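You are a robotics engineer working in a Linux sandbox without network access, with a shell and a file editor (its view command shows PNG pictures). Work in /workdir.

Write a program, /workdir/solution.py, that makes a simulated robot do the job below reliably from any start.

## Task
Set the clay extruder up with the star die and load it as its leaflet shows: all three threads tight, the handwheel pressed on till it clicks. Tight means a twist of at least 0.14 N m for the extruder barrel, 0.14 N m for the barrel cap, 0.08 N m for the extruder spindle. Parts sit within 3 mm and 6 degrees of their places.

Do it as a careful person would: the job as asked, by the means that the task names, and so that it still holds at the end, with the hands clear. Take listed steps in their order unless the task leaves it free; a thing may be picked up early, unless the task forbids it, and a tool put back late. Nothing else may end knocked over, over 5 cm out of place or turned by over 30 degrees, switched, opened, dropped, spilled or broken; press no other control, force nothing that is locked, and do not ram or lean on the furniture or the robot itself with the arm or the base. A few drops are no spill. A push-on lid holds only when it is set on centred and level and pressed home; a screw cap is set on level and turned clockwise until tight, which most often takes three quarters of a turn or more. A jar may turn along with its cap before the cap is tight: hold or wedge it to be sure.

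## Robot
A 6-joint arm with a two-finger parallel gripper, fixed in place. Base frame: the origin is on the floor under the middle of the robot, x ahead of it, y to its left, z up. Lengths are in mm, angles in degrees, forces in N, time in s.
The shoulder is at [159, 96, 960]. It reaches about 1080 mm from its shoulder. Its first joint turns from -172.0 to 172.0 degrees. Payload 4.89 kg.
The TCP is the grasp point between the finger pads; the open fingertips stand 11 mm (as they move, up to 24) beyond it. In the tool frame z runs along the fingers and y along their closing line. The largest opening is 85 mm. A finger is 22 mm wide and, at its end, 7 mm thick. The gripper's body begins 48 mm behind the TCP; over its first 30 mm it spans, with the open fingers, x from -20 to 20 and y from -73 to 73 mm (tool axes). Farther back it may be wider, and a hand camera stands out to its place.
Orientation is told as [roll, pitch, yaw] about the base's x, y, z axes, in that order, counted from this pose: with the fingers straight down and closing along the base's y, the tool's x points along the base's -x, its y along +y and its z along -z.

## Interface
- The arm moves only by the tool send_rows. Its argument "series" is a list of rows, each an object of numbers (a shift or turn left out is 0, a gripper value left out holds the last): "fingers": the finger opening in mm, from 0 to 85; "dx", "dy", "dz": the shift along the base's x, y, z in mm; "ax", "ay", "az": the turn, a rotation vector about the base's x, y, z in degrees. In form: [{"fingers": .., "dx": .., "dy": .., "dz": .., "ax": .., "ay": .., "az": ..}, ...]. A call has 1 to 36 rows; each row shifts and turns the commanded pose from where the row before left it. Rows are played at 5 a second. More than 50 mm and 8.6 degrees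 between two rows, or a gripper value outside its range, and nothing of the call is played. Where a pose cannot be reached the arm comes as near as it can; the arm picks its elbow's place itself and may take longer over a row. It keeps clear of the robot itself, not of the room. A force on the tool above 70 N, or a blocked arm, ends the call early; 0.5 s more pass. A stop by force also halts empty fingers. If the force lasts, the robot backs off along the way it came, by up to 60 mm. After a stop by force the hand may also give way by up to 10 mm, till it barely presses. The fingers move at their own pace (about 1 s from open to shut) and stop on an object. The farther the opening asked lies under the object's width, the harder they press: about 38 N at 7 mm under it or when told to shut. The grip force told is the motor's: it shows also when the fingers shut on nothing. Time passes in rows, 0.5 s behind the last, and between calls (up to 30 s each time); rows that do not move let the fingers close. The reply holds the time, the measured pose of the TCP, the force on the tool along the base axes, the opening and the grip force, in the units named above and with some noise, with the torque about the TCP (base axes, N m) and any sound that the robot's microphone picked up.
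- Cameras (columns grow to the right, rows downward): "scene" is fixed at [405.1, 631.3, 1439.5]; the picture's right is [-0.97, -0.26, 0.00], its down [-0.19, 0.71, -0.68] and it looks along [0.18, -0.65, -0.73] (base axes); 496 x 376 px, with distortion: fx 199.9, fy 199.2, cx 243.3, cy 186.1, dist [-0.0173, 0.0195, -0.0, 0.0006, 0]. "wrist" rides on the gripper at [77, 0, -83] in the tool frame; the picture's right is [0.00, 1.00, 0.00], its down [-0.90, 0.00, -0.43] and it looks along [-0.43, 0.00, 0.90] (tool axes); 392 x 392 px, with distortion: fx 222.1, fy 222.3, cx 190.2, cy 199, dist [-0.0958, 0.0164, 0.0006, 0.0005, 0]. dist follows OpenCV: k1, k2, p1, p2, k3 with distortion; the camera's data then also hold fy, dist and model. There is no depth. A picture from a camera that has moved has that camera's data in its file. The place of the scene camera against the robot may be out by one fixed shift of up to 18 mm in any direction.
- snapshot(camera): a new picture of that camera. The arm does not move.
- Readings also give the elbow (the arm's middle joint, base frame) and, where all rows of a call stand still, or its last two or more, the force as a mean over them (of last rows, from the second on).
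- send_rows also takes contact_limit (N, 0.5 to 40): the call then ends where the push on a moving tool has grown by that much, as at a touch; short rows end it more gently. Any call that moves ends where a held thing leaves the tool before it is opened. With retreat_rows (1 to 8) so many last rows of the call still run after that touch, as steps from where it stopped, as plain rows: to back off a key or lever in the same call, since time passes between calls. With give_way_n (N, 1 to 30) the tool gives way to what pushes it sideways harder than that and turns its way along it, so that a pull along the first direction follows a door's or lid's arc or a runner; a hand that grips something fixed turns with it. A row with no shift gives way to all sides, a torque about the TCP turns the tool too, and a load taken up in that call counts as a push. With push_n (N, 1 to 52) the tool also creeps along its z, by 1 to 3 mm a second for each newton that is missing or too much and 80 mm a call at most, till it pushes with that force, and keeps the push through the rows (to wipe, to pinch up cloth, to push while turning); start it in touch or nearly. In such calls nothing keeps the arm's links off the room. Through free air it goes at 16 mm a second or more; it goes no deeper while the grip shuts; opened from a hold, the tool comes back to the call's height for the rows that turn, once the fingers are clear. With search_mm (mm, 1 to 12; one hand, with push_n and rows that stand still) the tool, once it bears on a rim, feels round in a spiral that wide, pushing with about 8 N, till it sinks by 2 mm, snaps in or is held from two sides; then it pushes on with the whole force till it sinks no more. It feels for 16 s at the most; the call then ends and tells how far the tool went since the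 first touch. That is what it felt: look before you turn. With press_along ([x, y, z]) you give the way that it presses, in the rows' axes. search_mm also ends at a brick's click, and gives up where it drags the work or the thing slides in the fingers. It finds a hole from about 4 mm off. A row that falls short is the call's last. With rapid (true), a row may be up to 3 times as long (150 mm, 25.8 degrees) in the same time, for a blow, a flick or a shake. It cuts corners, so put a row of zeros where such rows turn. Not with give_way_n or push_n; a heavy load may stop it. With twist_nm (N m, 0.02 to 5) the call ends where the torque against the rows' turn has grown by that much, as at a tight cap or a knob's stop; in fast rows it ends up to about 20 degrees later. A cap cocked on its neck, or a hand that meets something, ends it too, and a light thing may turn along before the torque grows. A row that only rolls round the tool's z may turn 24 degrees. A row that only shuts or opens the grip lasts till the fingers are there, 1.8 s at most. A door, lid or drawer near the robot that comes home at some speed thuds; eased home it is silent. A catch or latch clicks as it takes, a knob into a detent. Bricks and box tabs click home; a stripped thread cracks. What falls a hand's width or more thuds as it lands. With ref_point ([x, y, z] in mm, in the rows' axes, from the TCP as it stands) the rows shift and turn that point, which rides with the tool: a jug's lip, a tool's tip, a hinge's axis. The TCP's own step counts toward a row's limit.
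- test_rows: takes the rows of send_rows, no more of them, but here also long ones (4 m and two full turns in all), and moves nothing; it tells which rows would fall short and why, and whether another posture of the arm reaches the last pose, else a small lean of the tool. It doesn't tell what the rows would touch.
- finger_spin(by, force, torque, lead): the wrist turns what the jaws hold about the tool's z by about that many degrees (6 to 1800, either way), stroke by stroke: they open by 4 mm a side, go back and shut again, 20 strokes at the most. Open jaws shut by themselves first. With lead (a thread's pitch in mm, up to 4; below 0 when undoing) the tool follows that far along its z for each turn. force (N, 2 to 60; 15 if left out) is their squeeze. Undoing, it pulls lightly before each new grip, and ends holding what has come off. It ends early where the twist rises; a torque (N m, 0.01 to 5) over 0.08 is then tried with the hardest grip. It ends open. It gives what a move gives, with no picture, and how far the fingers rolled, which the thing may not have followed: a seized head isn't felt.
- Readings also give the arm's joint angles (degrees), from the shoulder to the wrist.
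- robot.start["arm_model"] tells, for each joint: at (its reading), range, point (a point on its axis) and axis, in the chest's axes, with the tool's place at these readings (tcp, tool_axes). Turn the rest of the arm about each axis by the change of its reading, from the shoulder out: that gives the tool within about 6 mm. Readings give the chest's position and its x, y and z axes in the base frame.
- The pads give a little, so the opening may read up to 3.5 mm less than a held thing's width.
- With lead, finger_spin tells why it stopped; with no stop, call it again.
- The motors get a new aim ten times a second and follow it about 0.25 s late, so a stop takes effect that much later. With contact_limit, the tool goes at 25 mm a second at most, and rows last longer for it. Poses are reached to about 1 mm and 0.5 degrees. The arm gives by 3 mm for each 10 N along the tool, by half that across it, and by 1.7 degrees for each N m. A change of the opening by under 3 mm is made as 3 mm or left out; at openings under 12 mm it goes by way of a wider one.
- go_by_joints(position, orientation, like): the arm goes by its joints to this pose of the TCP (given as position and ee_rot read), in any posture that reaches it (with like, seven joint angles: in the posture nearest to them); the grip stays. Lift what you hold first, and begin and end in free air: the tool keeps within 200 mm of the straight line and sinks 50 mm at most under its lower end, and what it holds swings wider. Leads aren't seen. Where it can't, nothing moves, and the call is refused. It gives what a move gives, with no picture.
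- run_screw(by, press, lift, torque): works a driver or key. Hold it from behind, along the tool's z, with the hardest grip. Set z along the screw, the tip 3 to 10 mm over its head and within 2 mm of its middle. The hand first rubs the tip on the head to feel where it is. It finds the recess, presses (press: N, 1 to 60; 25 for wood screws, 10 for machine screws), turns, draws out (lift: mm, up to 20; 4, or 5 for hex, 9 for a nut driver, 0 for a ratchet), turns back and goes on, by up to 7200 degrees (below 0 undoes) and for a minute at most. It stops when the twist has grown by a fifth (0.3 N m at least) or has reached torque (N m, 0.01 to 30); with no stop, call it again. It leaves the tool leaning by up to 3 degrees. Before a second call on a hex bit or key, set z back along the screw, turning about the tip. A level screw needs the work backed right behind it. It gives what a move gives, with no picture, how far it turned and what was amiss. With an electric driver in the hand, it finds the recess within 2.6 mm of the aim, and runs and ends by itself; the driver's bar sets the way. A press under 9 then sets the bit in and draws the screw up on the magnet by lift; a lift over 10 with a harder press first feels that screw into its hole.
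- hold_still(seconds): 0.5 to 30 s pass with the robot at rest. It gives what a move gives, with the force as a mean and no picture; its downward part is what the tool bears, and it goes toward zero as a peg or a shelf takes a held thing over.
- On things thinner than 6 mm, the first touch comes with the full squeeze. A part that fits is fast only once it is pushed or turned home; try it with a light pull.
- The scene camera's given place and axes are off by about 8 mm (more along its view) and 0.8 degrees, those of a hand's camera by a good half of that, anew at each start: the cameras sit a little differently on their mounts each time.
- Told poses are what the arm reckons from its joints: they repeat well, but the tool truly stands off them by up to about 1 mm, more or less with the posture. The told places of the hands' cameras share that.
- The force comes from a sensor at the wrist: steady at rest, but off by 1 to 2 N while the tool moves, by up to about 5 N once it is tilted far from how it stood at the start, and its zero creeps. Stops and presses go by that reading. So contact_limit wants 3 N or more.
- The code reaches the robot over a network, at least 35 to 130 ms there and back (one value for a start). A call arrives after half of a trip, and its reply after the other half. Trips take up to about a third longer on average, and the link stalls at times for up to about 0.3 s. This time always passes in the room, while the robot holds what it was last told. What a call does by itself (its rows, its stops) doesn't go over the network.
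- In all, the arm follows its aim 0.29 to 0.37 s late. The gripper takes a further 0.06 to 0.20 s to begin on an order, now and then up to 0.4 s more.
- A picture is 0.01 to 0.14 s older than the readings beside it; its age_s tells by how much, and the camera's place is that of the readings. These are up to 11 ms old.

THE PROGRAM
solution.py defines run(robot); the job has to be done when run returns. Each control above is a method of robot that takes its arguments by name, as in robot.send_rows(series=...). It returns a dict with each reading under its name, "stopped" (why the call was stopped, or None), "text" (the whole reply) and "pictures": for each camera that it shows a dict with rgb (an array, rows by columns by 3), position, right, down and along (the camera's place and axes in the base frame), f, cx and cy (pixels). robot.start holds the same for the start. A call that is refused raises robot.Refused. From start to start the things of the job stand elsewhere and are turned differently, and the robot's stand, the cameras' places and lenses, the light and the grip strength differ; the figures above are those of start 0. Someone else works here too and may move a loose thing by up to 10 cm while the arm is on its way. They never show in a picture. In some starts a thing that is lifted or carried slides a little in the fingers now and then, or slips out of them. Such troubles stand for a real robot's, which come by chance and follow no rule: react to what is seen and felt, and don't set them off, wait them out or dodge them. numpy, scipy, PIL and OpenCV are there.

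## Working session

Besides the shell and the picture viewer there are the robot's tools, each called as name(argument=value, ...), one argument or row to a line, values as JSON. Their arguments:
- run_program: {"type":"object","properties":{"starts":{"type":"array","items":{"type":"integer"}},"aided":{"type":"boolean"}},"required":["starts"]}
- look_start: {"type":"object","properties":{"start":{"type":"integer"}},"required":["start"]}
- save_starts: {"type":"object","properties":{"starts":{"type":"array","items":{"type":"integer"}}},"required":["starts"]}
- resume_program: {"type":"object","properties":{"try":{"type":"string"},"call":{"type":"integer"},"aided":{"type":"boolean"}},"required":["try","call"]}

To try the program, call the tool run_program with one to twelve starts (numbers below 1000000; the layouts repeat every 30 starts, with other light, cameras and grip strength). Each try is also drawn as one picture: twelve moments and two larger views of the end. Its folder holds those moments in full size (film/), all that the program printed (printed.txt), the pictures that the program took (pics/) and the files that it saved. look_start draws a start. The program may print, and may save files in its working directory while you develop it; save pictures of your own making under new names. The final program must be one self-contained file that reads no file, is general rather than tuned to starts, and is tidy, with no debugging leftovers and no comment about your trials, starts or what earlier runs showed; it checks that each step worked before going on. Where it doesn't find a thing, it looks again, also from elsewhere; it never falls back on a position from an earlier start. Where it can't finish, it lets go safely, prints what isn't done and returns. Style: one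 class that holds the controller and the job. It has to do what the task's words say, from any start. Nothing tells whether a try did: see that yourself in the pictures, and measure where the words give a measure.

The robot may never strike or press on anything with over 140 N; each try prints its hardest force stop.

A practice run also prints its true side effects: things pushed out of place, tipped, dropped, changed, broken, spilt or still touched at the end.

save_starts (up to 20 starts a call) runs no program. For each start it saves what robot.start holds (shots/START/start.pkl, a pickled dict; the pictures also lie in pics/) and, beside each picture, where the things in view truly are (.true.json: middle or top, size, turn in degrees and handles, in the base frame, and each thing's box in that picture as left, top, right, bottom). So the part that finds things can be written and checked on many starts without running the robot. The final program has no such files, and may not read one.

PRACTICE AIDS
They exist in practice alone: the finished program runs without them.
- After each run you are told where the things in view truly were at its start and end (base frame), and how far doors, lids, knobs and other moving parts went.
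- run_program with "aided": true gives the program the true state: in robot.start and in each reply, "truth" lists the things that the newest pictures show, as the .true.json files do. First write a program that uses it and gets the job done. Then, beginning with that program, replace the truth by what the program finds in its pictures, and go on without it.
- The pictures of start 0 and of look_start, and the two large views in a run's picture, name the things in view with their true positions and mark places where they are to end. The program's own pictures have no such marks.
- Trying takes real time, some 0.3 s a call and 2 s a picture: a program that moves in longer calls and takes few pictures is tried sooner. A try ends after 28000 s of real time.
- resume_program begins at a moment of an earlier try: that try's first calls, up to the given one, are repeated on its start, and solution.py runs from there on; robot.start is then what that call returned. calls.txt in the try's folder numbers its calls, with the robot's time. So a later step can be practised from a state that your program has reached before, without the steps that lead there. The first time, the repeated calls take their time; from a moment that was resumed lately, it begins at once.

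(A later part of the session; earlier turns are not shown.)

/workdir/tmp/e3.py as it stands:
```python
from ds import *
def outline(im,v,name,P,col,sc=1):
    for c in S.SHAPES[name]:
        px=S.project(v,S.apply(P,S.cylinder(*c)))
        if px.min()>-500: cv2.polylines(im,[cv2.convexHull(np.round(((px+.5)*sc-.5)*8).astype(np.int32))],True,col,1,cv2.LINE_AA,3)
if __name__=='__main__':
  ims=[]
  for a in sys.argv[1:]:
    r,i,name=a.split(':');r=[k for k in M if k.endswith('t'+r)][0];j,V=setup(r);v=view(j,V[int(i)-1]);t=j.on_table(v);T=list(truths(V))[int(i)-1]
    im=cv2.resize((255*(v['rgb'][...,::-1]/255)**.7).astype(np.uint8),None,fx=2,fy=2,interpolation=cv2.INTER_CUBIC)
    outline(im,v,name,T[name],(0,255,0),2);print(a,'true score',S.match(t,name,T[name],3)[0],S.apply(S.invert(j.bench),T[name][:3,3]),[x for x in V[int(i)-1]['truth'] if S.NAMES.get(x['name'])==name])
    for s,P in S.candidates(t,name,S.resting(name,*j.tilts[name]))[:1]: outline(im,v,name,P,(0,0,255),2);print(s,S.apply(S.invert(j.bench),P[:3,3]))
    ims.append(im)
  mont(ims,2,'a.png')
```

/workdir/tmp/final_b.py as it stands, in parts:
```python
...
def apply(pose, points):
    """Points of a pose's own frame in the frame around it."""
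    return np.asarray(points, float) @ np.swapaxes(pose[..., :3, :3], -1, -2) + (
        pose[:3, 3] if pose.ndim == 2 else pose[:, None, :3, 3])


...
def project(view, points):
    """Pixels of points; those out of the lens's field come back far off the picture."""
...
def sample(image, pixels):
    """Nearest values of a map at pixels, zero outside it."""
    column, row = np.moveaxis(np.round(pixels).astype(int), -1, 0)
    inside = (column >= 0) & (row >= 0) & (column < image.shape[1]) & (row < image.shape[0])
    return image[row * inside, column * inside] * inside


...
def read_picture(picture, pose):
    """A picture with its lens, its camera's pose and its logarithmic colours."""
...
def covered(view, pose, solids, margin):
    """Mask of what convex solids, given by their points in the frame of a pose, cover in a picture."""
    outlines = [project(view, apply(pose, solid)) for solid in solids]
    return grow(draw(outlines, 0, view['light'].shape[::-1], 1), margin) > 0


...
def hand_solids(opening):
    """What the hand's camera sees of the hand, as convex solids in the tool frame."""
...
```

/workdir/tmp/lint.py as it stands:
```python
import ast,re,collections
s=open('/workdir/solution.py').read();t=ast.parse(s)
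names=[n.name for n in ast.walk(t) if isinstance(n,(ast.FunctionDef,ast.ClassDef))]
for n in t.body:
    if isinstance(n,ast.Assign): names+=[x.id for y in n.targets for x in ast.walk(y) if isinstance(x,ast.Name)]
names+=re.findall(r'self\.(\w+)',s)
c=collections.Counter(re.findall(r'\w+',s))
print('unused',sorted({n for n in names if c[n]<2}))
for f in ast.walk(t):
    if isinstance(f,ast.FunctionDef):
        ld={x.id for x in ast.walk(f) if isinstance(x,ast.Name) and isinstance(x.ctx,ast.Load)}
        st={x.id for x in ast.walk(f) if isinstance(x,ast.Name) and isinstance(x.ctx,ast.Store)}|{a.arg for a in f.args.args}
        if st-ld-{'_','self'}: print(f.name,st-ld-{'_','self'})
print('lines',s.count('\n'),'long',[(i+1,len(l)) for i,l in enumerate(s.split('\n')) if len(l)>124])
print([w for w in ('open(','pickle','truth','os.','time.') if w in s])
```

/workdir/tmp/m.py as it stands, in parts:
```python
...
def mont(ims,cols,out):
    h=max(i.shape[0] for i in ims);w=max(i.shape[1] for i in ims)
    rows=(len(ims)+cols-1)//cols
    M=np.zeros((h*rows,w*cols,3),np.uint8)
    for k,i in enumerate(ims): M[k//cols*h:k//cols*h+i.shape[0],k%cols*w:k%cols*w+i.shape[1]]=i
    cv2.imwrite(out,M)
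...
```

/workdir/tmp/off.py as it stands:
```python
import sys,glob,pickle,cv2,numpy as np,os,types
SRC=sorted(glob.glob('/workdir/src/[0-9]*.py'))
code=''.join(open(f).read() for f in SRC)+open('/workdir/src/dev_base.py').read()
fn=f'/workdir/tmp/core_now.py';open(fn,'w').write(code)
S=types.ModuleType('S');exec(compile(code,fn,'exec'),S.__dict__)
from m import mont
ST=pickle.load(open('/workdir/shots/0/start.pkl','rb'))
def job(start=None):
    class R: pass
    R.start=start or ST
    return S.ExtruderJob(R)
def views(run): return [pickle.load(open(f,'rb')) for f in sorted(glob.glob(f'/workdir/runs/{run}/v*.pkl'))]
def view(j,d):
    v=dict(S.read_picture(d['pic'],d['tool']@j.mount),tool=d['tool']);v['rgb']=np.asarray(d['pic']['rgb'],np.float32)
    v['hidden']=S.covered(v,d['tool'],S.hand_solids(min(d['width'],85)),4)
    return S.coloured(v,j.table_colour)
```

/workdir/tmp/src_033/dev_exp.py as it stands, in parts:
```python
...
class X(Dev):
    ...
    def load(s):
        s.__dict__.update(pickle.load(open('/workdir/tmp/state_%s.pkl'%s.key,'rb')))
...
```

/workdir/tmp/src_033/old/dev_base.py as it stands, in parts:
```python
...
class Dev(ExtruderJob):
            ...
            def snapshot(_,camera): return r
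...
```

View /workdir/tmp/ends041.png

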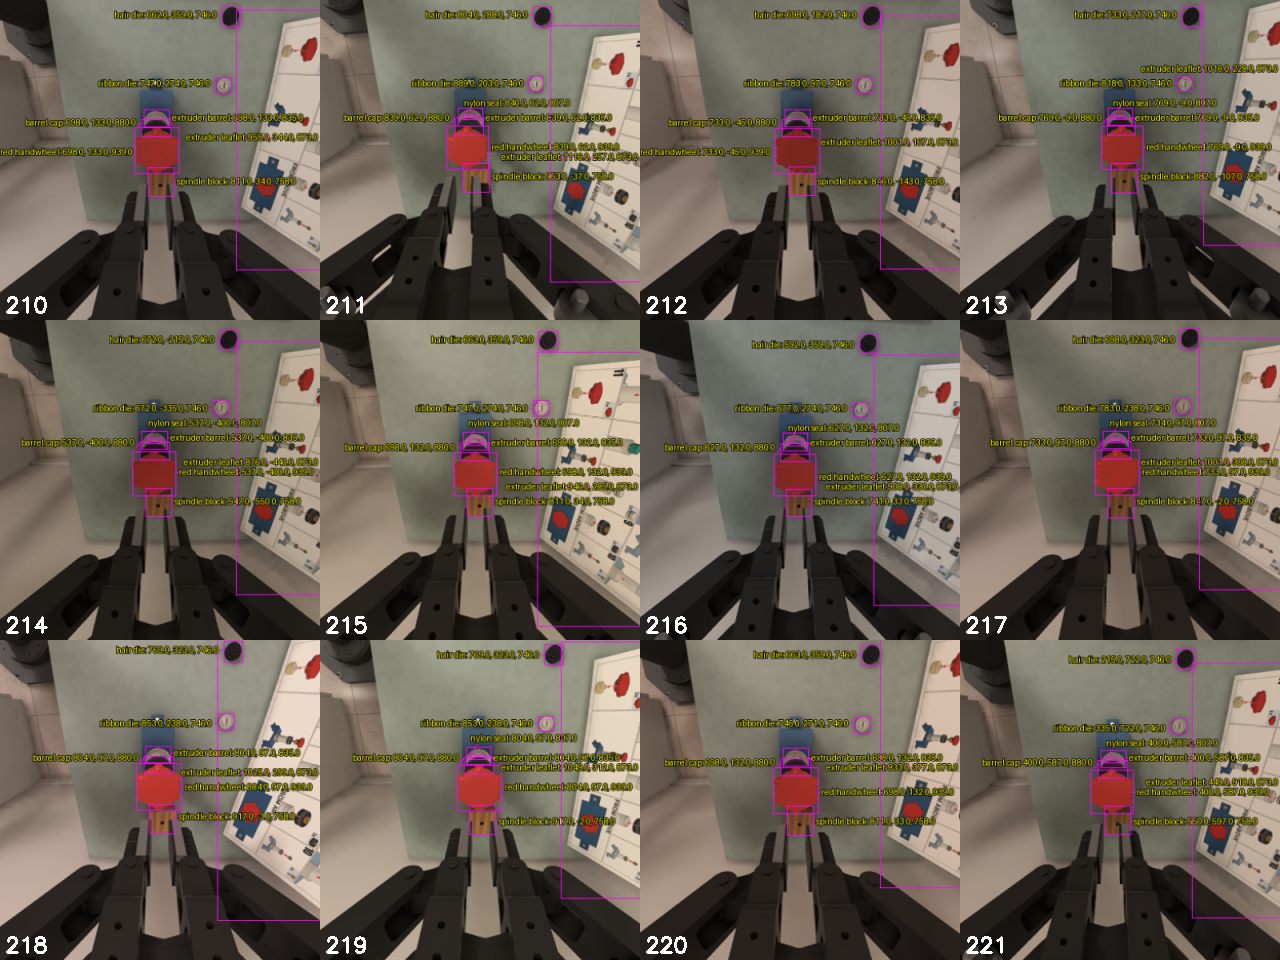

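run_program(
  starts=[222,223,224,225,226,227,228,229,230,231,232,233],
)

```text
start 222: the program ran to its end; ended at 1135 s after 368 calls; force stops 0; side effects: none; picture: runs/043_start222/film.png
truly, at the start (base frame, mm): star die middle [212.0, 559.0, 746.0], turned -51.0 degrees; nylon seal middle [279.0, 396.0, 744.0], turned 169.0 degrees; pink clay log middle [418.0, 622.0, 748.0], turned 108.0 degrees; yellow clay log middle [624.0, 375.0, 748.0], turned -29.0 degrees; teal clay log middle [323.0, 570.0, 748.0], turned -143.0 degrees; white piston middle [628.0, 461.0, 747.0], turned -24.0 degrees; extruder barrel middle [446.0, 537.0, 760.0], turned -12.0 degrees; barrel cap middle [375.0, 362.0, 750.0], turned -136.0 degrees; extruder spindle middle [460.0, 419.0, 753.0], turned -31.0 degrees; red handwheel middle [574.0, 599.0, 750.0], turned 111.0 degrees; wooden tray middle [70.0, 602.0, 752.0], turned 0.0 degrees; hair die middle [215.0, 622.0, 746.0], turned 0.0 degrees; clay tub strip middle [-25.0, 427.0, 755.0], turned 0.0 degrees; green lid middle [121.0, 352.0, 746.0], turned 0.0 degrees; red lid middle [48.0, 352.0, 746.0], turned 0.0 degrees; purple lid middle [-25.0, 352.0, 746.0], turned 0.0 degrees
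truly, at the end (base frame, mm): extruder barrel middle [400.0, 487.0, 835.0], turned -105.0 degrees; barrel cap middle [400.0, 487.0, 880.0], turned -91.0 degrees; red handwheel middle [400.0, 487.0, 939.0], turned 0.0 degrees; spindle block middle [550.0, 497.0, 758.0], turned 0.0 degrees; ribbon die middle [335.0, 622.0, 746.0], turned 0.0 degrees; hair die middle [215.0, 622.0, 746.0], turned 0.0 degrees; extruder leaflet middle [416.0, 809.0, 873.0], turned 2.0 degrees; green lid middle [121.0, 352.0, 746.0], turned 0.0 degrees
The barrel is tight at 0.44 N m.
The cap is tight at 0.53 N m.
The spindle is tight at 0.53 N m.
The extruder is set up and loaded.

start 223: the program ran to its end; ended at 1041 s after 343 calls; force stops 0; side effects: none; picture: runs/043_start223/film.png
truly, at the start (base frame, mm): star die middle [852.0, 57.0, 746.0], turned 175.0 degrees; nylon seal middle [447.0, 187.0, 744.0], turned 78.0 degrees; pink clay log middle [790.0, 209.0, 748.0], turned -87.0 degrees; yellow clay log middle [521.0, 85.0, 748.0], turned 50.0 degrees; teal clay log middle [566.0, 212.0, 748.0], turned -32.0 degrees; white piston middle [510.0, 26.0, 747.0], turned -171.0 degrees; extruder barrel middle [748.0, 138.0, 760.0], turned 9.0 degrees; barrel cap middle [615.0, -2.0, 750.0], turned 135.0 degrees; extruder spindle middle [686.0, -62.0, 753.0], turned -8.0 degrees; red handwheel middle [650.0, 189.0, 750.0], turned -91.0 degrees; clay tub strip middle [320.0, 355.0, 755.0], turned -45.0 degrees; red lid middle [318.0, 250.0, 746.0], turned -45.0 degrees; purple lid middle [267.0, 302.0, 746.0], turned -45.0 degrees; green lid middle [370.0, 199.0, 746.0], turned -45.0 degrees; wooden tray middle [511.0, 412.0, 752.0], turned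 -45.0 degrees; blue lid middle [215.0, 354.0, 746.0], turned -45.0 degrees
truly, at the end (base frame, mm): nylon seal middle [662.0, 97.0, 807.0], turned 49.0 degrees; pink clay log middle [663.0, 97.0, 819.0], turned -57.0 degrees; yellow clay log middle [663.0, 97.0, 835.0], turned 78.0 degrees; teal clay log middle [662.0, 96.0, 851.0], turned -14.0 degrees; extruder barrel middle [663.0, 97.0, 835.0], turned 152.0 degrees; barrel cap middle [663.0, 97.0, 880.0], turned 175.0 degrees; extruder spindle middle [663.0, 97.0, 906.0], turned 84.0 degrees; red handwheel middle [663.0, 97.0, 939.0], turned -45.0 degrees; spindle block middle [776.0, -2.0, 758.0], turned -45.0 degrees; ribbon die middle [712.0, 238.0, 746.0], turned -45.0 degrees; extruder leaflet middle [903.0, 286.0, 873.0], turned -44.0 degrees; hair die middle [627.0, 323.0, 746.0], turned -45.0 degrees; green lid middle [370.0, 199.0, 746.0], turned -45.0 degrees
The barrel is tight at 0.77 N m.
The cap is tight at 0.32 N m.
The spindle is tight at 0.23 N m.
The extruder is set up and loaded.

start 224: the program ran to its end; ended at 1214 s after 408 calls; force stops 0; side effects: none; picture: runs/043_start224/film.png
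truly, at the start (base frame, mm): star die middle [502.0, 438.0, 746.0], turned 23.0 degrees; nylon seal middle [394.0, 456.0, 744.0], turned 67.0 degrees; pink clay log middle [457.0, 574.0, 748.0], turned 172.0 degrees; yellow clay log middle [314.0, 433.0, 748.0], turned 107.0 degrees; teal clay log middle [479.0, 377.0, 748.0], turned -139.0 degrees; white piston middle [304.0, 543.0, 747.0], turned -48.0 degrees; extruder barrel middle [358.0, 679.0, 760.0], turned -36.0 degrees; barrel cap middle [546.0, 363.0, 750.0], turned 38.0 degrees; extruder spindle middle [537.0, 552.0, 753.0], turned 10.0 degrees; red handwheel middle [645.0, 678.0, 750.0], turned 176.0 degrees; green lid middle [221.0, 352.0, 746.0], turned 0.0 degrees; red lid middle [148.0, 352.0, 746.0], turned 0.0 degrees; purple lid middle [75.0, 352.0, 746.0], turned 0.0 degrees; clay tub strip middle [75.0, 427.0, 755.0], turned 0.0 degrees
truly, at the end (base frame, mm): extruder barrel middle [500.0, 487.0, 835.0], turned -110.0 degrees; barrel cap middle [500.0, 487.0, 880.0], turned 83.0 degrees; red handwheel middle [500.0, 487.0, 939.0], turned 180.0 degrees; spindle block middle [650.0, 497.0, 758.0], turned 0.0 degrees; ribbon die middle [435.0, 622.0, 746.0], turned 0.0 degrees; hair die middle [315.0, 622.0, 746.0], turned 0.0 degrees; extruder leaflet middle [540.0, 826.0, 873.0], turned 0.0 degrees; green lid middle [221.0, 352.0, 746.0], turned 0.0 degrees
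The barrel is tight at 0.32 N m.
The cap is tight at 0.31 N m.
The spindle is tight at 0.23 N m.
The extruder is set up and loaded.

start 225: the program ran to its end; ended at 2104 s after 771 calls; force stops 0; side effects: none; picture: runs/043_start225/film.png
truly, at the start (base frame, mm): star die middle [733.0, 211.0, 746.0], turned -14.0 degrees; nylon seal middle [864.0, 166.0, 744.0], turned 119.0 degrees; pink clay log middle [653.0, -10.0, 748.0], turned -21.0 degrees; yellow clay log middle [624.0, 225.0, 748.0], turned -79.0 degrees; teal clay log middle [581.0, 55.0, 748.0], turned 161.0 degrees; white piston middle [626.0, -80.0, 747.0], turned -28.0 degrees; extruder barrel middle [912.0, 93.0, 760.0], turned 33.0 degrees; barrel cap middle [411.0, 151.0, 750.0], turned 24.0 degrees; extruder spindle middle [494.0, 170.0, 753.0], turned 100.0 degrees; red handwheel middle [702.0, -126.0, 750.0], turned 15.0 degrees; green lid middle [334.0, 234.0, 746.0], turned -45.0 degrees; red lid middle [283.0, 286.0, 746.0], turned -45.0 degrees; wooden tray middle [475.0, 447.0, 752.0], turned -45.0 degrees; hair die middle [592.0, 359.0, 746.0], turned -45.0 degrees; clay tub strip middle [284.0, 390.0, 755.0], turned -45.0 degrees; purple lid middle [231.0, 337.0, 746.0], turned -45.0 degrees
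truly, at the end (base frame, mm): nylon seal middle [628.0, 132.0, 807.0], turned 92.0 degrees; pink clay log middle [628.0, 132.0, 819.0], turned 5.0 degrees; yellow clay log middle [627.0, 133.0, 835.0], turned -77.0 degrees; teal clay log middle [627.0, 132.0, 851.0], turned -165.0 degrees; extruder barrel middle [627.0, 132.0, 835.0], turned 137.0 degrees; barrel cap middle [627.0, 132.0, 880.0], turned 53.0 degrees; extruder spindle middle [627.0, 132.0, 906.0], turned 175.0 degrees; red handwheel middle [627.0, 132.0, 939.0], turned 15.0 degrees; spindle block middle [741.0, 32.0, 758.0], turned -45.0 degrees; ribbon die middle [677.0, 274.0, 746.0], turned -45.0 degrees; hair die middle [592.0, 359.0, 746.0], turned -45.0 degrees; extruder leaflet middle [895.0, 344.0, 873.0], turned -45.0 degrees; green lid middle [334.0, 234.0, 746.0], turned -45.0 degrees
Trouble: the barrel slipped out of the fingers.
The barrel is tight at 0.46 N m.
The cap is tight at 0.41 N m.
Trouble: the spindle slipped out of the fingers.
Trouble: the spindle has been moved.
Trouble: the spindle has been moved.
Trouble: the spindle has been moved.
Trouble: the spindle does not sit right.
The spindle is tight at 0.18 N m.
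The extruder is set up and loaded.

start 226: the program ran to its end; ended at 1270 s after 425 calls; force stops 0; side effects: none; picture: runs/043_start226/film.png
truly, at the start (base frame, mm): star die middle [608.0, 126.0, 746.0], turned -131.0 degrees; nylon seal middle [857.0, -36.0, 744.0], turned 166.0 degrees; pink clay log middle [642.0, 191.0, 748.0], turned 173.0 degrees; yellow clay log middle [697.0, 220.0, 748.0], turned -77.0 degrees; teal clay log middle [707.0, 78.0, 748.0], turned 169.0 degrees; white piston middle [512.0, 90.0, 747.0], turned -5.0 degrees; extruder barrel middle [654.0, -25.0, 760.0], turned 92.0 degrees; barrel cap middle [785.0, 58.0, 750.0], turned 7.0 degrees; extruder spindle middle [913.0, 5.0, 753.0], turned -132.0 degrees; red handwheel middle [644.0, -128.0, 750.0], turned -38.0 degrees; ribbon die middle [712.0, 168.0, 746.0], turned -45.0 degrees; green lid middle [370.0, 128.0, 746.0], turned -45.0 degrees; hair die middle [627.0, 253.0, 746.0], turned -45.0 degrees; spindle block middle [776.0, -73.0, 758.0], turned -45.0 degrees; red lid middle [318.0, 180.0, 746.0], turned -45.0 degrees; wooden tray middle [510.0, 341.0, 752.0], turned -45.0 degrees
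truly, at the end (base frame, mm): nylon seal middle [663.0, 26.0, 807.0], turned 146.0 degrees; extruder barrel middle [663.0, 26.0, 835.0], turned -15.0 degrees; barrel cap middle [663.0, 26.0, 880.0], turned 37.0 degrees; extruder spindle middle [663.0, 26.0, 906.0], turned -101.0 degrees; red handwheel middle [663.0, 26.0, 939.0], turned -45.0 degrees; spindle block middle [776.0, -73.0, 758.0], turned -45.0 degrees; ribbon die middle [712.0, 168.0, 746.0], turned -45.0 degrees; hair die middle [627.0, 253.0, 746.0], turned -45.0 degrees; extruder leaflet middle [930.0, 238.0, 873.0], turned -45.0 degrees; green lid middle [370.0, 128.0, 746.0], turned -45.0 degrees
The barrel is tight at 0.47 N m.
The cap is tight at 0.78 N m.
The spindle is tight at 0.40 N m.
The extruder is set up and loaded.

start 227: the program ran to its end; ended at 1189 s after 401 calls; force stops 0; side effects: none; picture: runs/043_start227/film.png
truly, at the start (base frame, mm): star die middle [577.0, 11.0, 746.0], turned -142.0 degrees; nylon seal middle [538.0, 64.0, 744.0], turned -82.0 degrees; pink clay log middle [608.0, -47.0, 748.0], turned -48.0 degrees; teal clay log middle [641.0, 24.0, 748.0], turned 3.0 degrees; white piston middle [670.0, 107.0, 747.0], turned 51.0 degrees; extruder barrel middle [910.0, -128.0, 760.0], turned -36.0 degrees; barrel cap middle [832.0, 108.0, 750.0], turned -95.0 degrees; extruder spindle middle [942.0, -32.0, 753.0], turned 103.0 degrees; red handwheel middle [915.0, 74.0, 750.0], turned 173.0 degrees; clay tub strip middle [390.0, 284.0, 755.0], turned -45.0 degrees; wooden tray middle [581.0, 341.0, 752.0], turned -45.0 degrees; red lid middle [389.0, 180.0, 746.0], turned -45.0 degrees; purple lid middle [337.0, 231.0, 746.0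], turned -45.0 degrees; green lid middle [441.0, 128.0, 746.0], turned -45.0 degrees; blue lid middle [286.0, 283.0, 746.0], turned -45.0 degrees; hair die middle [698.0, 252.0, 746.0], turned -45.0 degrees
truly, at the end (base frame, mm): pink clay log middle [733.0, 26.0, 819.0], turned -11.0 degrees; yellow clay log middle [733.0, 27.0, 835.0], turned 17.0 degrees; teal clay log middle [734.0, 26.0, 851.0], turned 37.0 degrees; extruder barrel middle [733.0, 26.0, 835.0], turned -154.0 degrees; barrel cap middle [733.0, 26.0, 880.0], turned -56.0 degrees; extruder spindle middle [733.0, 26.0, 906.0], turned -101.0 degrees; red handwheel middle [733.0, 26.0, 939.0], turned 135.0 degrees; spindle block middle [846.0, -73.0, 758.0], turned -45.0 degrees; ribbon die middle [783.0, 168.0, 746.0], turned -45.0 degrees; hair die middle [698.0, 252.0, 746.0], turned -45.0 degrees; extruder leaflet middle [993.0, 215.0, 873.0], turned -43.0 degrees; green lid middle [441.0, 128.0, 746.0], turned -45.0 degrees
The barrel is tight at 0.58 N m.
The cap is tight at 0.56 N m.
The spindle is tight at 0.29 N m.
The extruder is set up and loaded.

start 228: the program ran to its end; ended at 1177 s after 372 calls; force stops 0; side effects: none; picture: runs/043_start228/film.png
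truly, at the start (base frame, mm): star die middle [417.0, 402.0, 746.0], turned 95.0 degrees; nylon seal middle [228.0, 416.0, 744.0], turned -50.0 degrees; pink clay log middle [467.0, 394.0, 748.0], turned -179.0 degrees; yellow clay log middle [638.0, 460.0, 748.0], turned -68.0 degrees; teal clay log middle [309.0, 533.0, 748.0], turned -28.0 degrees; white piston middle [581.0, 321.0, 747.0], turned 45.0 degrees; extruder barrel middle [396.0, 546.0, 760.0], turned 116.0 degrees; barrel cap middle [537.0, 595.0, 750.0], turned 138.0 degrees; extruder spindle middle [284.0, 409.0, 753.0], turned 83.0 degrees; red handwheel middle [453.0, 646.0, 750.0], turned -107.0 degrees; spindle block middle [550.0, 497.0, 758.0], turned 0.0 degrees
truly, at the end (base frame, mm): nylon seal middle [400.0, 487.0, 807.0], turned -105.0 degrees; pink clay log middle [400.0, 487.0, 819.0], turned -150.0 degrees; yellow clay log middle [400.0, 488.0, 835.0], turned -33.0 degrees; extruder barrel middle [400.0, 487.0, 835.0], turned 162.0 degrees; barrel cap middle [400.0, 487.0, 880.0], turned 173.0 degrees; extruder spindle middle [400.0, 487.0, 906.0], turned 125.0 degrees; red handwheel middle [400.0, 487.0, 939.0], turned -120.0 degrees; spindle block middle [550.0, 497.0, 758.0], turned 0.0 degrees; ribbon die middle [335.0, 622.0, 746.0], turned 0.0 degrees; hair die middle [215.0, 622.0, 746.0], turned 0.0 degrees; extruder leaflet middle [440.0, 826.0, 873.0], turned 0.0 degrees; green lid middle [121.0, 352.0, 746.0], turned 0.0 degrees
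The barrel is tight at 0.39 N m.
The cap is tight at 0.57 N m.
The spindle is tight at 0.23 N m.
The extruder is set up and loaded.

start 229: the program ran to its end; ended at 1223 s after 386 calls; force stops 0; side effects: none; picture: runs/043_start229/film.png
truly, at the start (base frame, mm): star die middle [495.0, -392.0, 746.0], turned 21.0 degrees; pink clay log middle [450.0, -612.0, 748.0], turned 84.0 degrees; yellow clay log middle [643.0, -478.0, 748.0], turned 105.0 degrees; teal clay log middle [601.0, -529.0, 748.0], turned 172.0 degrees; white piston middle [631.0, -573.0, 747.0], turned -24.0 degrees; extruder barrel middle [433.0, -310.0, 760.0], turned -105.0 degrees; barrel cap middle [485.0, -535.0, 750.0], turned 18.0 degrees; extruder spindle middle [411.0, -727.0, 753.0], turned 28.0 degrees; red handwheel middle [592.0, -362.0, 750.0], turned 84.0 degrees; spindle block middle [547.0, -650.0, 758.0], turned -90.0 degrees; green lid middle [402.0, -221.0, 746.0], turned -90.0 degrees; ribbon die middle [672.0, -435.0, 746.0], turned -90.0 degrees
truly, at the end (base frame, mm): extruder barrel middle [537.0, -500.0, 835.0], turned 155.0 degrees; barrel cap middle [537.0, -500.0, 880.0], turned -7.0 degrees; extruder spindle middle [537.0, -500.0, 906.0], turned 145.0 degrees; red handwheel middle [537.0, -500.0, 939.0], turned 30.0 degrees; spindle block middle [547.0, -650.0, 758.0], turned -90.0 degrees; ribbon die middle [672.0, -435.0, 746.0], turned -90.0 degrees; extruder leaflet middle [841.0, -498.0, 873.0], turned -94.0 degrees; hair die middle [672.0, -315.0, 746.0], turned -90.0 degrees; green lid middle [402.0, -221.0, 746.0], turned -90.0 degrees
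The barrel is tight at 0.53 N m.
The cap is tight at 0.40 N m.
The spindle is tight at 0.21 N m.
The extruder is set up and loaded.

start 230: the program ran to its end; ended at 1102 s after 342 calls; force stops 0; side effects: none; picture: runs/043_start230/film.png
truly, at the start (base frame, mm): star die middle [600.0, 183.0, 746.0], turned -148.0 degrees; nylon seal middle [931.0, 241.0, 744.0], turned -152.0 degrees; pink clay log middle [680.0, 304.0, 748.0], turned 106.0 degrees; yellow clay log middle [632.0, 101.0, 748.0], turned -17.0 degrees; teal clay log middle [792.0, 442.0, 748.0], turned 130.0 degrees; white piston middle [857.0, -79.0, 747.0], turned 9.0 degrees; extruder barrel middle [765.0, 93.0, 760.0], turned 147.0 degrees; barrel cap middle [933.0, 155.0, 750.0], turned -38.0 degrees; extruder spindle middle [675.0, 207.0, 753.0], turned -81.0 degrees; red handwheel middle [846.0, 21.0, 750.0], turned 134.0 degrees; red lid middle [459.0, 321.0, 746.0], turned -45.0 degrees; purple lid middle [408.0, 373.0, 746.0], turned -45.0 degrees; green lid middle [511.0, 270.0, 746.0], turned -45.0 degrees; blue lid middle [356.0, 424.0, 746.0], turned -45.0 degrees; clay tub strip middle [461.0, 426.0, 755.0], turned -45.0 degrees
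truly, at the end (base frame, mm): nylon seal middle [804.0, 168.0, 807.0], turned -177.0 degrees; extruder barrel middle [804.0, 168.0, 835.0], turned -5.0 degrees; barrel cap middle [804.0, 168.0, 880.0], turned -2.0 degrees; extruder spindle middle [804.0, 168.0, 906.0], turned -136.0 degrees; red handwheel middle [804.0, 168.0, 939.0], turned 75.0 degrees; spindle block middle [917.0, 69.0, 758.0], turned -45.0 degrees; ribbon die middle [853.0, 309.0, 746.0], turned -45.0 degrees; hair die middle [768.0, 394.0, 746.0], turned -45.0 degrees; extruder leaflet middle [1073.0, 383.0, 873.0], turned -45.0 degrees; green lid middle [511.0, 270.0, 746.0], turned -45.0 degrees
The barrel is tight at 0.33 N m.
The cap is tight at 0.40 N m.
The spindle is tight at 0.44 N m.
The extruder is set up and loaded.

start 231: the program ran to its end; ended at 1106 s after 420 calls; force stops 0; side effects: press pink on the floor; picture: runs/043_start231/film.png
truly, at the start (base frame, mm): star die middle [933.0, 151.0, 746.0], turned 73.0 degrees; nylon seal middle [694.0, 105.0, 744.0], turned 60.0 degrees; pink clay log middle [671.0, 163.0, 748.0], turned -144.0 degrees; yellow clay log middle [805.0, 104.0, 748.0], turned 144.0 degrees; teal clay log middle [840.0, 310.0, 748.0], turned 174.0 degrees; white piston middle [827.0, 19.0, 747.0], turned 92.0 degrees; extruder barrel middle [907.0, -77.0, 760.0], turned 147.0 degrees; barrel cap middle [980.0, 227.0, 750.0], turned -48.0 degrees; extruder spindle middle [770.0, 41.0, 753.0], turned -160.0 degrees; red handwheel middle [839.0, 219.0, 750.0], turned 52.0 degrees; blue lid middle [392.0, 389.0, 746.0], turned -45.0 degrees; purple lid middle [443.0, 337.0, 746.0], turned -45.0 degrees; clay tub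 strip middle [496.0, 391.0, 755.0], turned -45.0 degrees; red lid middle [495.0, 286.0, 746.0], turned -45.0 degrees; tea towel middle [480.0, 624.0, 756.0], its own corners [[457.0, 655.0, 741.0], [457.0, 521.0, 757.0], [525.0, 535.0, 741.0], [468.0, 731.0, 742.0]], 29% lying open; green lid middle [547.0, 234.0, 746.0], turned -45.0 degrees
truly, at the end (base frame, mm): nylon seal middle [840.0, 133.0, 808.0], turned 40.0 degrees; yellow clay log middle [805.0, 104.0, 748.0], turned 144.0 degrees; teal clay log middle [840.0, 310.0, 748.0], turned 174.0 degrees; white piston middle [827.0, 19.0, 747.0], turned 92.0 degrees; extruder barrel middle [839.0, 133.0, 835.0], turned 6.0 degrees; barrel cap middle [980.0, 227.0, 750.0], turned -48.0 degrees; extruder spindle middle [770.0, 41.0, 753.0], turned -160.0 degrees; red handwheel middle [839.0, 219.0, 750.0], turned 52.0 degrees; spindle block middle [952.0, 34.0, 758.0], turned -45.0 degrees; extruder leaflet middle [1078.0, 347.0, 873.0], turned -41.0 degrees; ribbon die middle [889.0, 274.0, 746.0], turned -45.0 degrees
The barrel is tight at 0.54 N m.
Trouble: the pink log slipped out of the fingers.
Trouble: the pink log is nowhere to be seen.
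Trouble: the pink log is nowhere to be seen.
Trouble: the pink log is nowhere to be seen.
Trouble: the pink log is nowhere to be seen.
Trouble: the pink log is nowhere to be seen.
Trouble: the pink log is nowhere to be seen.
Trouble: the pink log is nowhere to be seen.
Not done: fitting the pink log, the yellow log, the teal log, the piston, the cap, the spindle, the handwheel.

start 232: the program ran to its end; ended at 1615 s after 544 calls; force stops 0; side effects: none; picture: runs/043_start232/film.png
truly, at the start (base frame, mm): star die middle [564.0, 222.0, 746.0], turned 74.0 degrees; nylon seal middle [866.0, 254.0, 744.0], turned -159.0 degrees; pink clay log middle [560.0, 439.0, 748.0], turned -25.0 degrees; yellow clay log middle [532.0, 532.0, 748.0], turned -59.0 degrees; teal clay log middle [593.0, 326.0, 748.0], turned -170.0 degrees; white piston middle [504.0, 458.0, 747.0], turned -58.0 degrees; extruder barrel middle [692.0, 440.0, 760.0], turned -20.0 degrees; barrel cap middle [833.0, 540.0, 750.0], turned 8.0 degrees; extruder spindle middle [724.0, 569.0, 753.0], turned 73.0 degrees; red handwheel middle [743.0, 310.0, 750.0], turned -1.0 degrees; green lid middle [371.0, 252.0, 746.0], turned 0.0 degrees; red lid middle [298.0, 252.0, 746.0], turned 0.0 degrees; purple lid middle [225.0, 252.0, 746.0], turned 0.0 degrees
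truly, at the end (base frame, mm): extruder barrel middle [650.0, 387.0, 835.0], turned -125.0 degrees; barrel cap middle [650.0, 387.0, 880.0], turned 28.0 degrees; extruder spindle middle [650.0, 387.0, 906.0], turned 130.0 degrees; red handwheel middle [650.0, 387.0, 939.0], turned 0.0 degrees; spindle block middle [801.0, 397.0, 758.0], turned 0.0 degrees; ribbon die middle [585.0, 522.0, 746.0], turned 0.0 degrees; hair die middle [465.0, 522.0, 746.0], turned 0.0 degrees; extruder leaflet middle [648.0, 730.0, 873.0], turned -1.0 degrees; green lid middle [371.0, 252.0, 746.0], turned 0.0 degrees
The barrel is tight at 0.66 N m.
Trouble: the yellow log slipped out of the fingers.
Trouble: the piston slipped out of the fingers.
The cap is tight at 0.39 N m.
The spindle is tight at 0.31 N m.
The extruder is set up and loaded.

start 233: the program ran to its end; ended at 1256 s after 421 calls; force stops 0; side effects: none; picture: runs/043_start233/film.png
truly, at the start (base frame, mm): star die middle [486.0, 81.0, 746.0], turned -106.0 degrees; nylon seal middle [741.0, -159.0, 744.0], turned 73.0 degrees; pink clay log middle [789.0, 175.0, 748.0], turned -80.0 degrees; yellow clay log middle [704.0, 306.0, 748.0], turned -144.0 degrees; teal clay log middle [694.0, 185.0, 748.0], turned 37.0 degrees; white piston middle [528.0, -7.0, 747.0], turned -37.0 degrees; extruder barrel middle [917.0, 59.0, 760.0], turned 14.0 degrees; barrel cap middle [806.0, 103.0, 750.0], turned -168.0 degrees; extruder spindle middle [642.0, -30.0, 753.0], turned 146.0 degrees; red handwheel middle [622.0, 210.0, 750.0], turned 29.0 degrees; green lid middle [370.0, 199.0, 746.0], turned -45.0 degrees; hair die middle [627.0, 323.0, 746.0], turned -45.0 degrees; ribbon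 die middle [712.0, 238.0, 746.0], turned -45.0 degrees; red lid middle [318.0, 250.0, 746.0], turned -45.0 degrees; wooden tray middle [511.0, 412.0, 752.0], turned -45.0 degrees; clay tub strip middle [320.0, 355.0, 755.0], turned -45.0 degrees
truly, at the end (base frame, mm): pink clay log middle [662.0, 97.0, 819.0], turned -49.0 degrees; yellow clay log middle [663.0, 97.0, 835.0], turned -121.0 degrees; teal clay log middle [662.0, 97.0, 851.0], turned 63.0 degrees; extruder barrel middle [663.0, 97.0, 835.0], turned -84.0 degrees; barrel cap middle [663.0, 97.0, 880.0], turned -137.0 degrees; extruder spindle middle [663.0, 97.0, 906.0], turned -149.0 degrees; red handwheel middle [663.0, 97.0, 939.0], turned 14.0 degrees; spindle block middle [776.0, -2.0, 758.0], turned -45.0 degrees; ribbon die middle [712.0, 238.0, 746.0], turned -45.0 degrees; hair die middle [627.0, 323.0, 746.0], turned -45.0 degrees; extruder leaflet middle [930.0, 308.0, 873.0], turned -45.0 degrees; green lid middle [370.0, 199.0, 746.0], turned -45.0 degrees
The barrel is tight at 0.57 N m.
Trouble: the piston slipped out of the fingers.
The cap is tight at 0.57 N m.
The spindle is tight at 0.20 N m.
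The extruder is set up and loaded.
```

```bash
cd /workdir/tmp; cat > lf.py <<'EOF'
from r1 import *
ims=[]
for r in sorted(glob.glob('/workdir/runs/031_*'))[:10]:
    fs=sorted(glob.glob(r+'/v*.pkl'));last=pickle.load(open(fs[-1],'rb'));L=last['leaflet'];j=job();j.mount=last['mount']
    up=np.cross(S.LEAFLET_BACK,[-1,0,0]);u,w=np.meshgrid(np.arange(-210,210,.7),np.arange(300,0,-.7))
    P=S.apply(L,u.reshape(-1,1)*[1,0,0]+w.reshape(-1,1)*up);n=-L[:3,:3]@S.LEAFLET_BACK
    best=np.zeros(len(P));out=np.zeros((len(P),3),np.float32)
    for f in fs[:40]:
        d=pickle.load(open(f,'rb'))
        if d['camera']!='wrist': continue
        v=S.read_picture(d['pic'],d['tool']@j.mount);hid=S.covered(v,d['tool'],S.hand_solids(min(d['width'],85)),6)
        px=S.project(v,P);ray=v['pose'][:3,3]-P;q=S.sample(~hid,px)*np.maximum(ray@n,0)/np.linalg.norm(ray,axis=1)**3
        c=cv2.remap(np.asarray(d['pic']['rgb'],np.float32),*[px[:,k].reshape(u.shape).astype(np.float32) for k in(0,1)],cv2.INTER_CUBIC).reshape(-1,3)
        m=q>best;out[m]=c[m];best[m]=q[m]
    im=out.reshape(*u.shape,3);im=np.clip(im*235/np.percentile(im,95),0,255).astype(np.uint8)[...,::-1].copy();im=cv2.resize(im,(420,300),interpolation=cv2.INTER_AREA)
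    cv2.putText(im,r[-7:],(5,15),0,.5,(0,0,255),2);ims.append(im)
mont(ims[:9],3,'a.png')
EOF
OMP_NUM_THREADS=1 python lf.py
```

```text
(no output)
```

View /workdir/tmp/a.png

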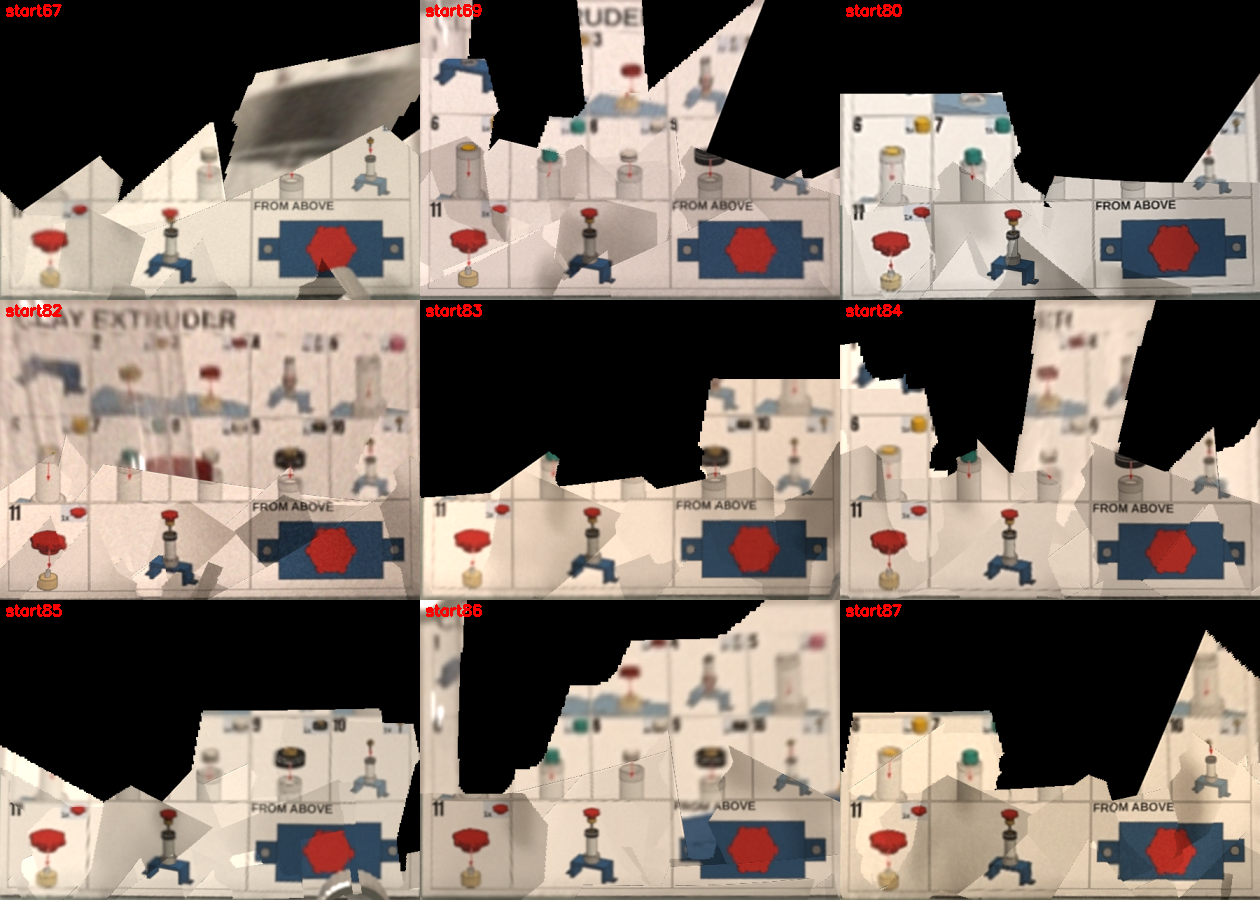

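```bash
cd /workdir; cmp solution.py tmp/final_b.py && cmp solution.py runs/043_start231/solution.py && echo same; awk '$1>=128 && $1<=160' runs/043_start231/calls.txt | tr '\n' ';'; echo; ls runs/043_start231/film | tr '\n' ' '
```

```text
same
128 401.0 s send_rows;129 403.4 s send_rows;130 403.4 s snapshot;131 406.0 s send_rows;132 406.0 s snapshot;133 410.6 s send_rows;134 410.7 s snapshot;135 415.1 s send_rows;136 415.1 s snapshot;137 418.8 s send_rows;138 418.9 s snapshot;139 422.9 s send_rows;140 422.9 s snapshot;141 430.8 s send_rows;142 430.8 s snapshot;143 435.8 s send_rows;144 435.9 s snapshot;145 441.6 s send_rows;146 441.7 s snapshot;147 444.3 s send_rows;148 444.4 s snapshot;149 447.4 s send_rows;150 447.5 s snapshot;151 453.0 s send_rows;152 453.0 s snapshot;153 460.1 s send_rows;154 460.2 s snapshot;155 464.3 s send_rows;156 464.4 s snapshot;157 471.6 s send_rows;158 471.7 s snapshot;159 476.3 s send_rows;160 476.4 s snapshot;
00_0s.png 01_34s.png 02_60s.png 03_110s.png 04_142s.png 05_206s.png 06_264s.png 07_472s.png 08_588s.png 09_814s.png 10_959s.png 11_1106s.png 
```

View /workdir/runs/043_start231/film.png

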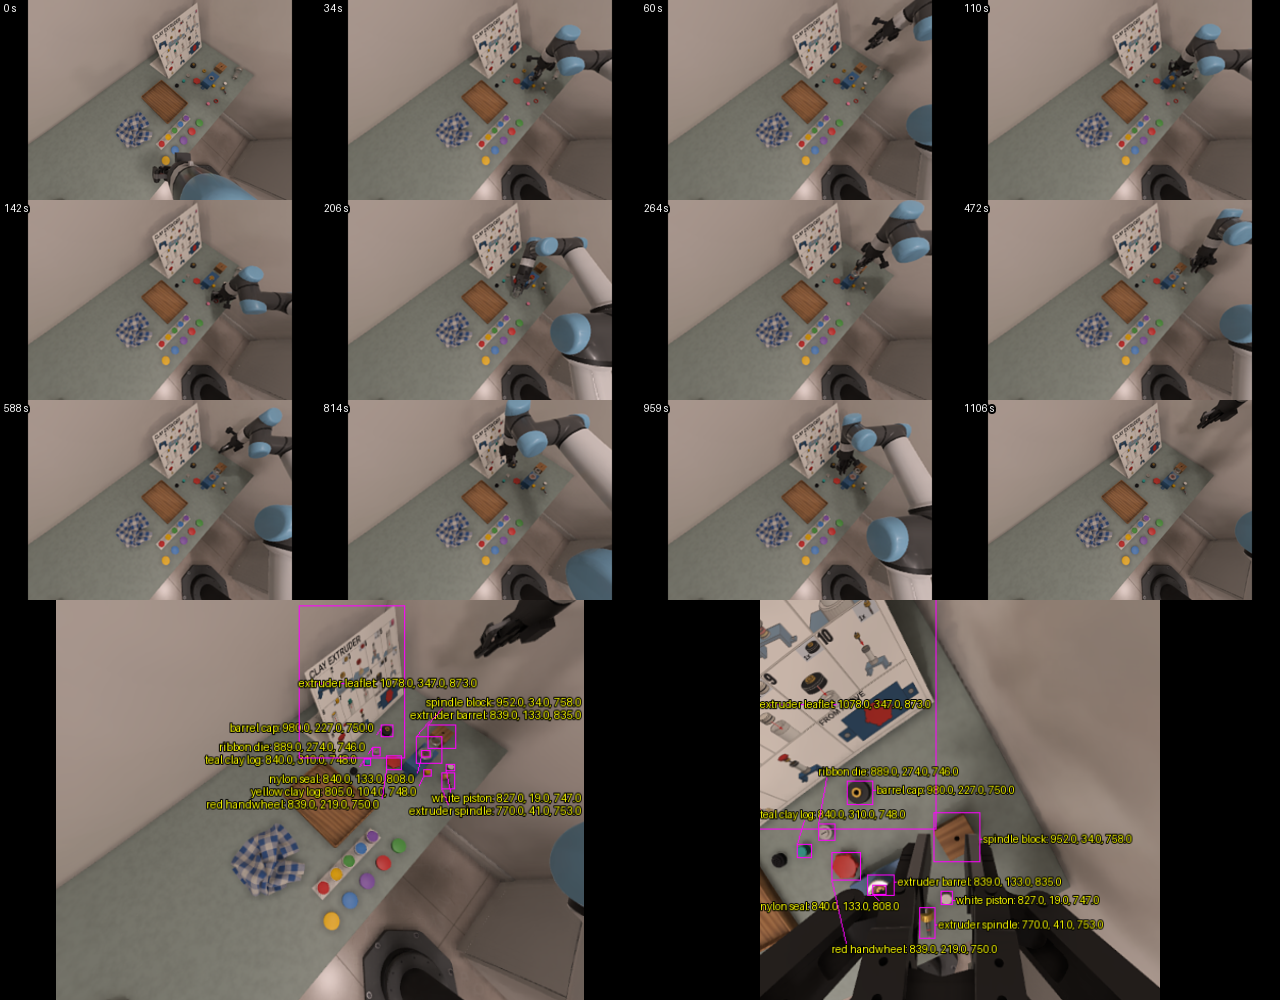

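```bash
cd /workdir; awk '$1>=116 && $1<=130' runs/043_start231/calls.txt | tr '\n' ';'
```

```text
116 376.7 s send_rows;117 378.4 s send_rows;118 382.6 s send_rows;119 382.7 s snapshot;120 385.5 s send_rows;121 387.0 s send_rows;122 387.1 s snapshot;123 389.1 s send_rows;124 392.0 s send_rows;125 393.3 s send_rows;126 396.1 s send_rows;127 398.7 s send_rows;128 401.0 s send_rows;129 403.4 s send_rows;130 403.4 s snapshot;
```

```bash
cd /workdir; cat > solution.py <<'EOF'
def run(robot):
    s=robot.start;print(s['position'],s['width'],s['stopped'])
    for i in range(14):
        r=robot.snapshot(camera='scene')
        print(r.get('time_s'),[(t['centre'],t['tilt']) for t in r['truth'] if t['name'].startswith('pink')])
        if i>5: robot.hold_still(seconds=0.5)
EOF
```

```text
(no output)
```

resume_program(
  try="043_start231",
  call=127,
  aided=true,
)

```text
start 231: the program ran to its end; ended at 408 s after 22 calls; force stops 0; side effects: press pink on the floor; picture: runs/044_start231/film.png
truly, at the start (base frame, mm): star die middle [933.0, 151.0, 746.0], turned 73.0 degrees; nylon seal middle [694.0, 105.0, 744.0], turned 60.0 degrees; pink clay log middle [671.0, 163.0, 748.0], turned -144.0 degrees; yellow clay log middle [805.0, 104.0, 748.0], turned 144.0 degrees; teal clay log middle [840.0, 310.0, 748.0], turned 174.0 degrees; white piston middle [827.0, 19.0, 747.0], turned 92.0 degrees; extruder barrel middle [907.0, -77.0, 760.0], turned 147.0 degrees; barrel cap middle [980.0, 227.0, 750.0], turned -48.0 degrees; extruder spindle middle [770.0, 41.0, 753.0], turned -160.0 degrees; red handwheel middle [839.0, 219.0, 750.0], turned 52.0 degrees; blue lid middle [392.0, 389.0, 746.0], turned -45.0 degrees; purple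 lid middle [443.0, 337.0, 746.0], turned -45.0 degrees; clay tub strip middle [496.0, 391.0, 755.0], turned -45.0 degrees; red lid middle [495.0, 286.0, 746.0], turned -45.0 degrees; tea towel middle [480.0, 624.0, 756.0], its own corners [[457.0, 655.0, 741.0], [457.0, 521.0, 757.0], [525.0, 535.0, 741.0], [468.0, 731.0, 742.0]], 29% lying open; green lid middle [547.0, 234.0, 746.0], turned -45.0 degrees
truly, at the end (base frame, mm): nylon seal middle [840.0, 133.0, 808.0], turned 40.0 degrees; yellow clay log middle [805.0, 104.0, 748.0], turned 144.0 degrees; teal clay log middle [840.0, 310.0, 748.0], turned 174.0 degrees; white piston middle [827.0, 19.0, 747.0], turned 92.0 degrees; extruder barrel middle [839.0, 133.0, 835.0], turned 6.0 degrees; barrel cap middle [980.0, 227.0, 750.0], turned -48.0 degrees; extruder spindle middle [770.0, 41.0, 753.0], turned -160.0 degrees; red handwheel middle [839.0, 219.0, 750.0], turned 52.0 degrees; green lid middle [547.0, 234.0, 746.0], turned -45.0 degrees; ribbon die middle [889.0, 274.0, 746.0], turned -45.0 degrees; hair die middle [804.0, 359.0, 746.0], turned -45.0 degrees; red lid middle [495.0, 286.0, 746.0], turned -45.0 degrees; spindle block middle [952.0, 34.0, 758.0], turned -45.0 degrees; wooden tray middle [687.0, 447.0, 752.0], turned -45.0 degrees; clay tub strip middle [496.0, 391.0, 755.0], turned -45.0 degrees; purple lid middle [443.0, 337.0, 746.0], turned -45.0 degrees
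[694.7, 160.1, 942.8] 17.6 stopped in row 9: the held thing left the tool; the commanded pose is now the measured one
None []
None []
None []
None []
None []
None []
None []
None []
None []
None []
None []
None []
None []
None []
```

```bash
cd /workdir; cp tmp/final_b.py solution.py; cmp solution.py runs/043_start233/solution.py && echo restored
```

```text
restored
```

```bash
cd /workdir; cmp solution.py runs/043_start233/solution.py && cmp solution.py runs/041_start210/solution.py && echo "solution.py is the file of the last 24 tries"; python tmp/lint.py; grep -c "^class " solution.py
echo "last ten:"; cat runs/043_start22[4-9]/printed.txt runs/043_start23[0-3]/printed.txt | grep -v tight | sort | uniq -c
echo "all 24:"; cat runs/041_*/printed.txt runs/043_*/printed.txt | grep -v tight | sed -E 's/the (pink log|yellow log|teal log|[a-z]+) (slipped|has been|does not)/X \2/' | sort | uniq -c
for p in barrel cap spindle; do cat runs/041_*/printed.txt runs/043_*/printed.txt | grep "The $p is tight" | awk '{print $6}' | sort -n | sed -n '1p;$p' | tr '\n' ' '; echo $p; done
python - <<'EOF'
import cv2,numpy as np,glob
ims=[]
for d in sorted(glob.glob('runs/043_*')):
    im=cv2.imread(d+'/film.png')[600:,760:1160];im=cv2.resize(im,(320,320),interpolation=cv2.INTER_AREA)
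    cv2.putText(im,d[-3:],(5,312),0,.7,(255,255,255),2);ims.append(im)
cv2.imwrite('tmp/ends043.png',np.vstack([np.hstack(ims[i:i+4]) for i in range(0,12,4)]))
EOF
```

```text
solution.py is the file of the last 24 tries
unused ['__init__']
lines 1450 long []
[]
1
last ten:
      1 Not done: fitting the pink log, the yellow log, the teal log, the piston, the cap, the spindle, the handwheel.
      9 The extruder is set up and loaded.
      1 Trouble: the barrel slipped out of the fingers.
      7 Trouble: the pink log is nowhere to be seen.
      1 Trouble: the pink log slipped out of the fingers.
      2 Trouble: the piston slipped out of the fingers.
      1 Trouble: the spindle does not sit right.
      3 Trouble: the spindle has been moved.
      1 Trouble: the spindle slipped out of the fingers.
      1 Trouble: the yellow log slipped out of the fingers.
all 24:
      1 Not done: fitting the pink log, the yellow log, the teal log, the piston, the cap, the spindle, the handwheel.
     23 The extruder is set up and loaded.
      1 Trouble: X does not go in.
      1 Trouble: X does not sit right.
      5 Trouble: X has been moved.
      9 Trouble: X slipped out of the fingers.
      7 Trouble: the pink log is nowhere to be seen.
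0.32 0.78 barrel
0.31 0.78 cap
0.18 0.53 spindle
```

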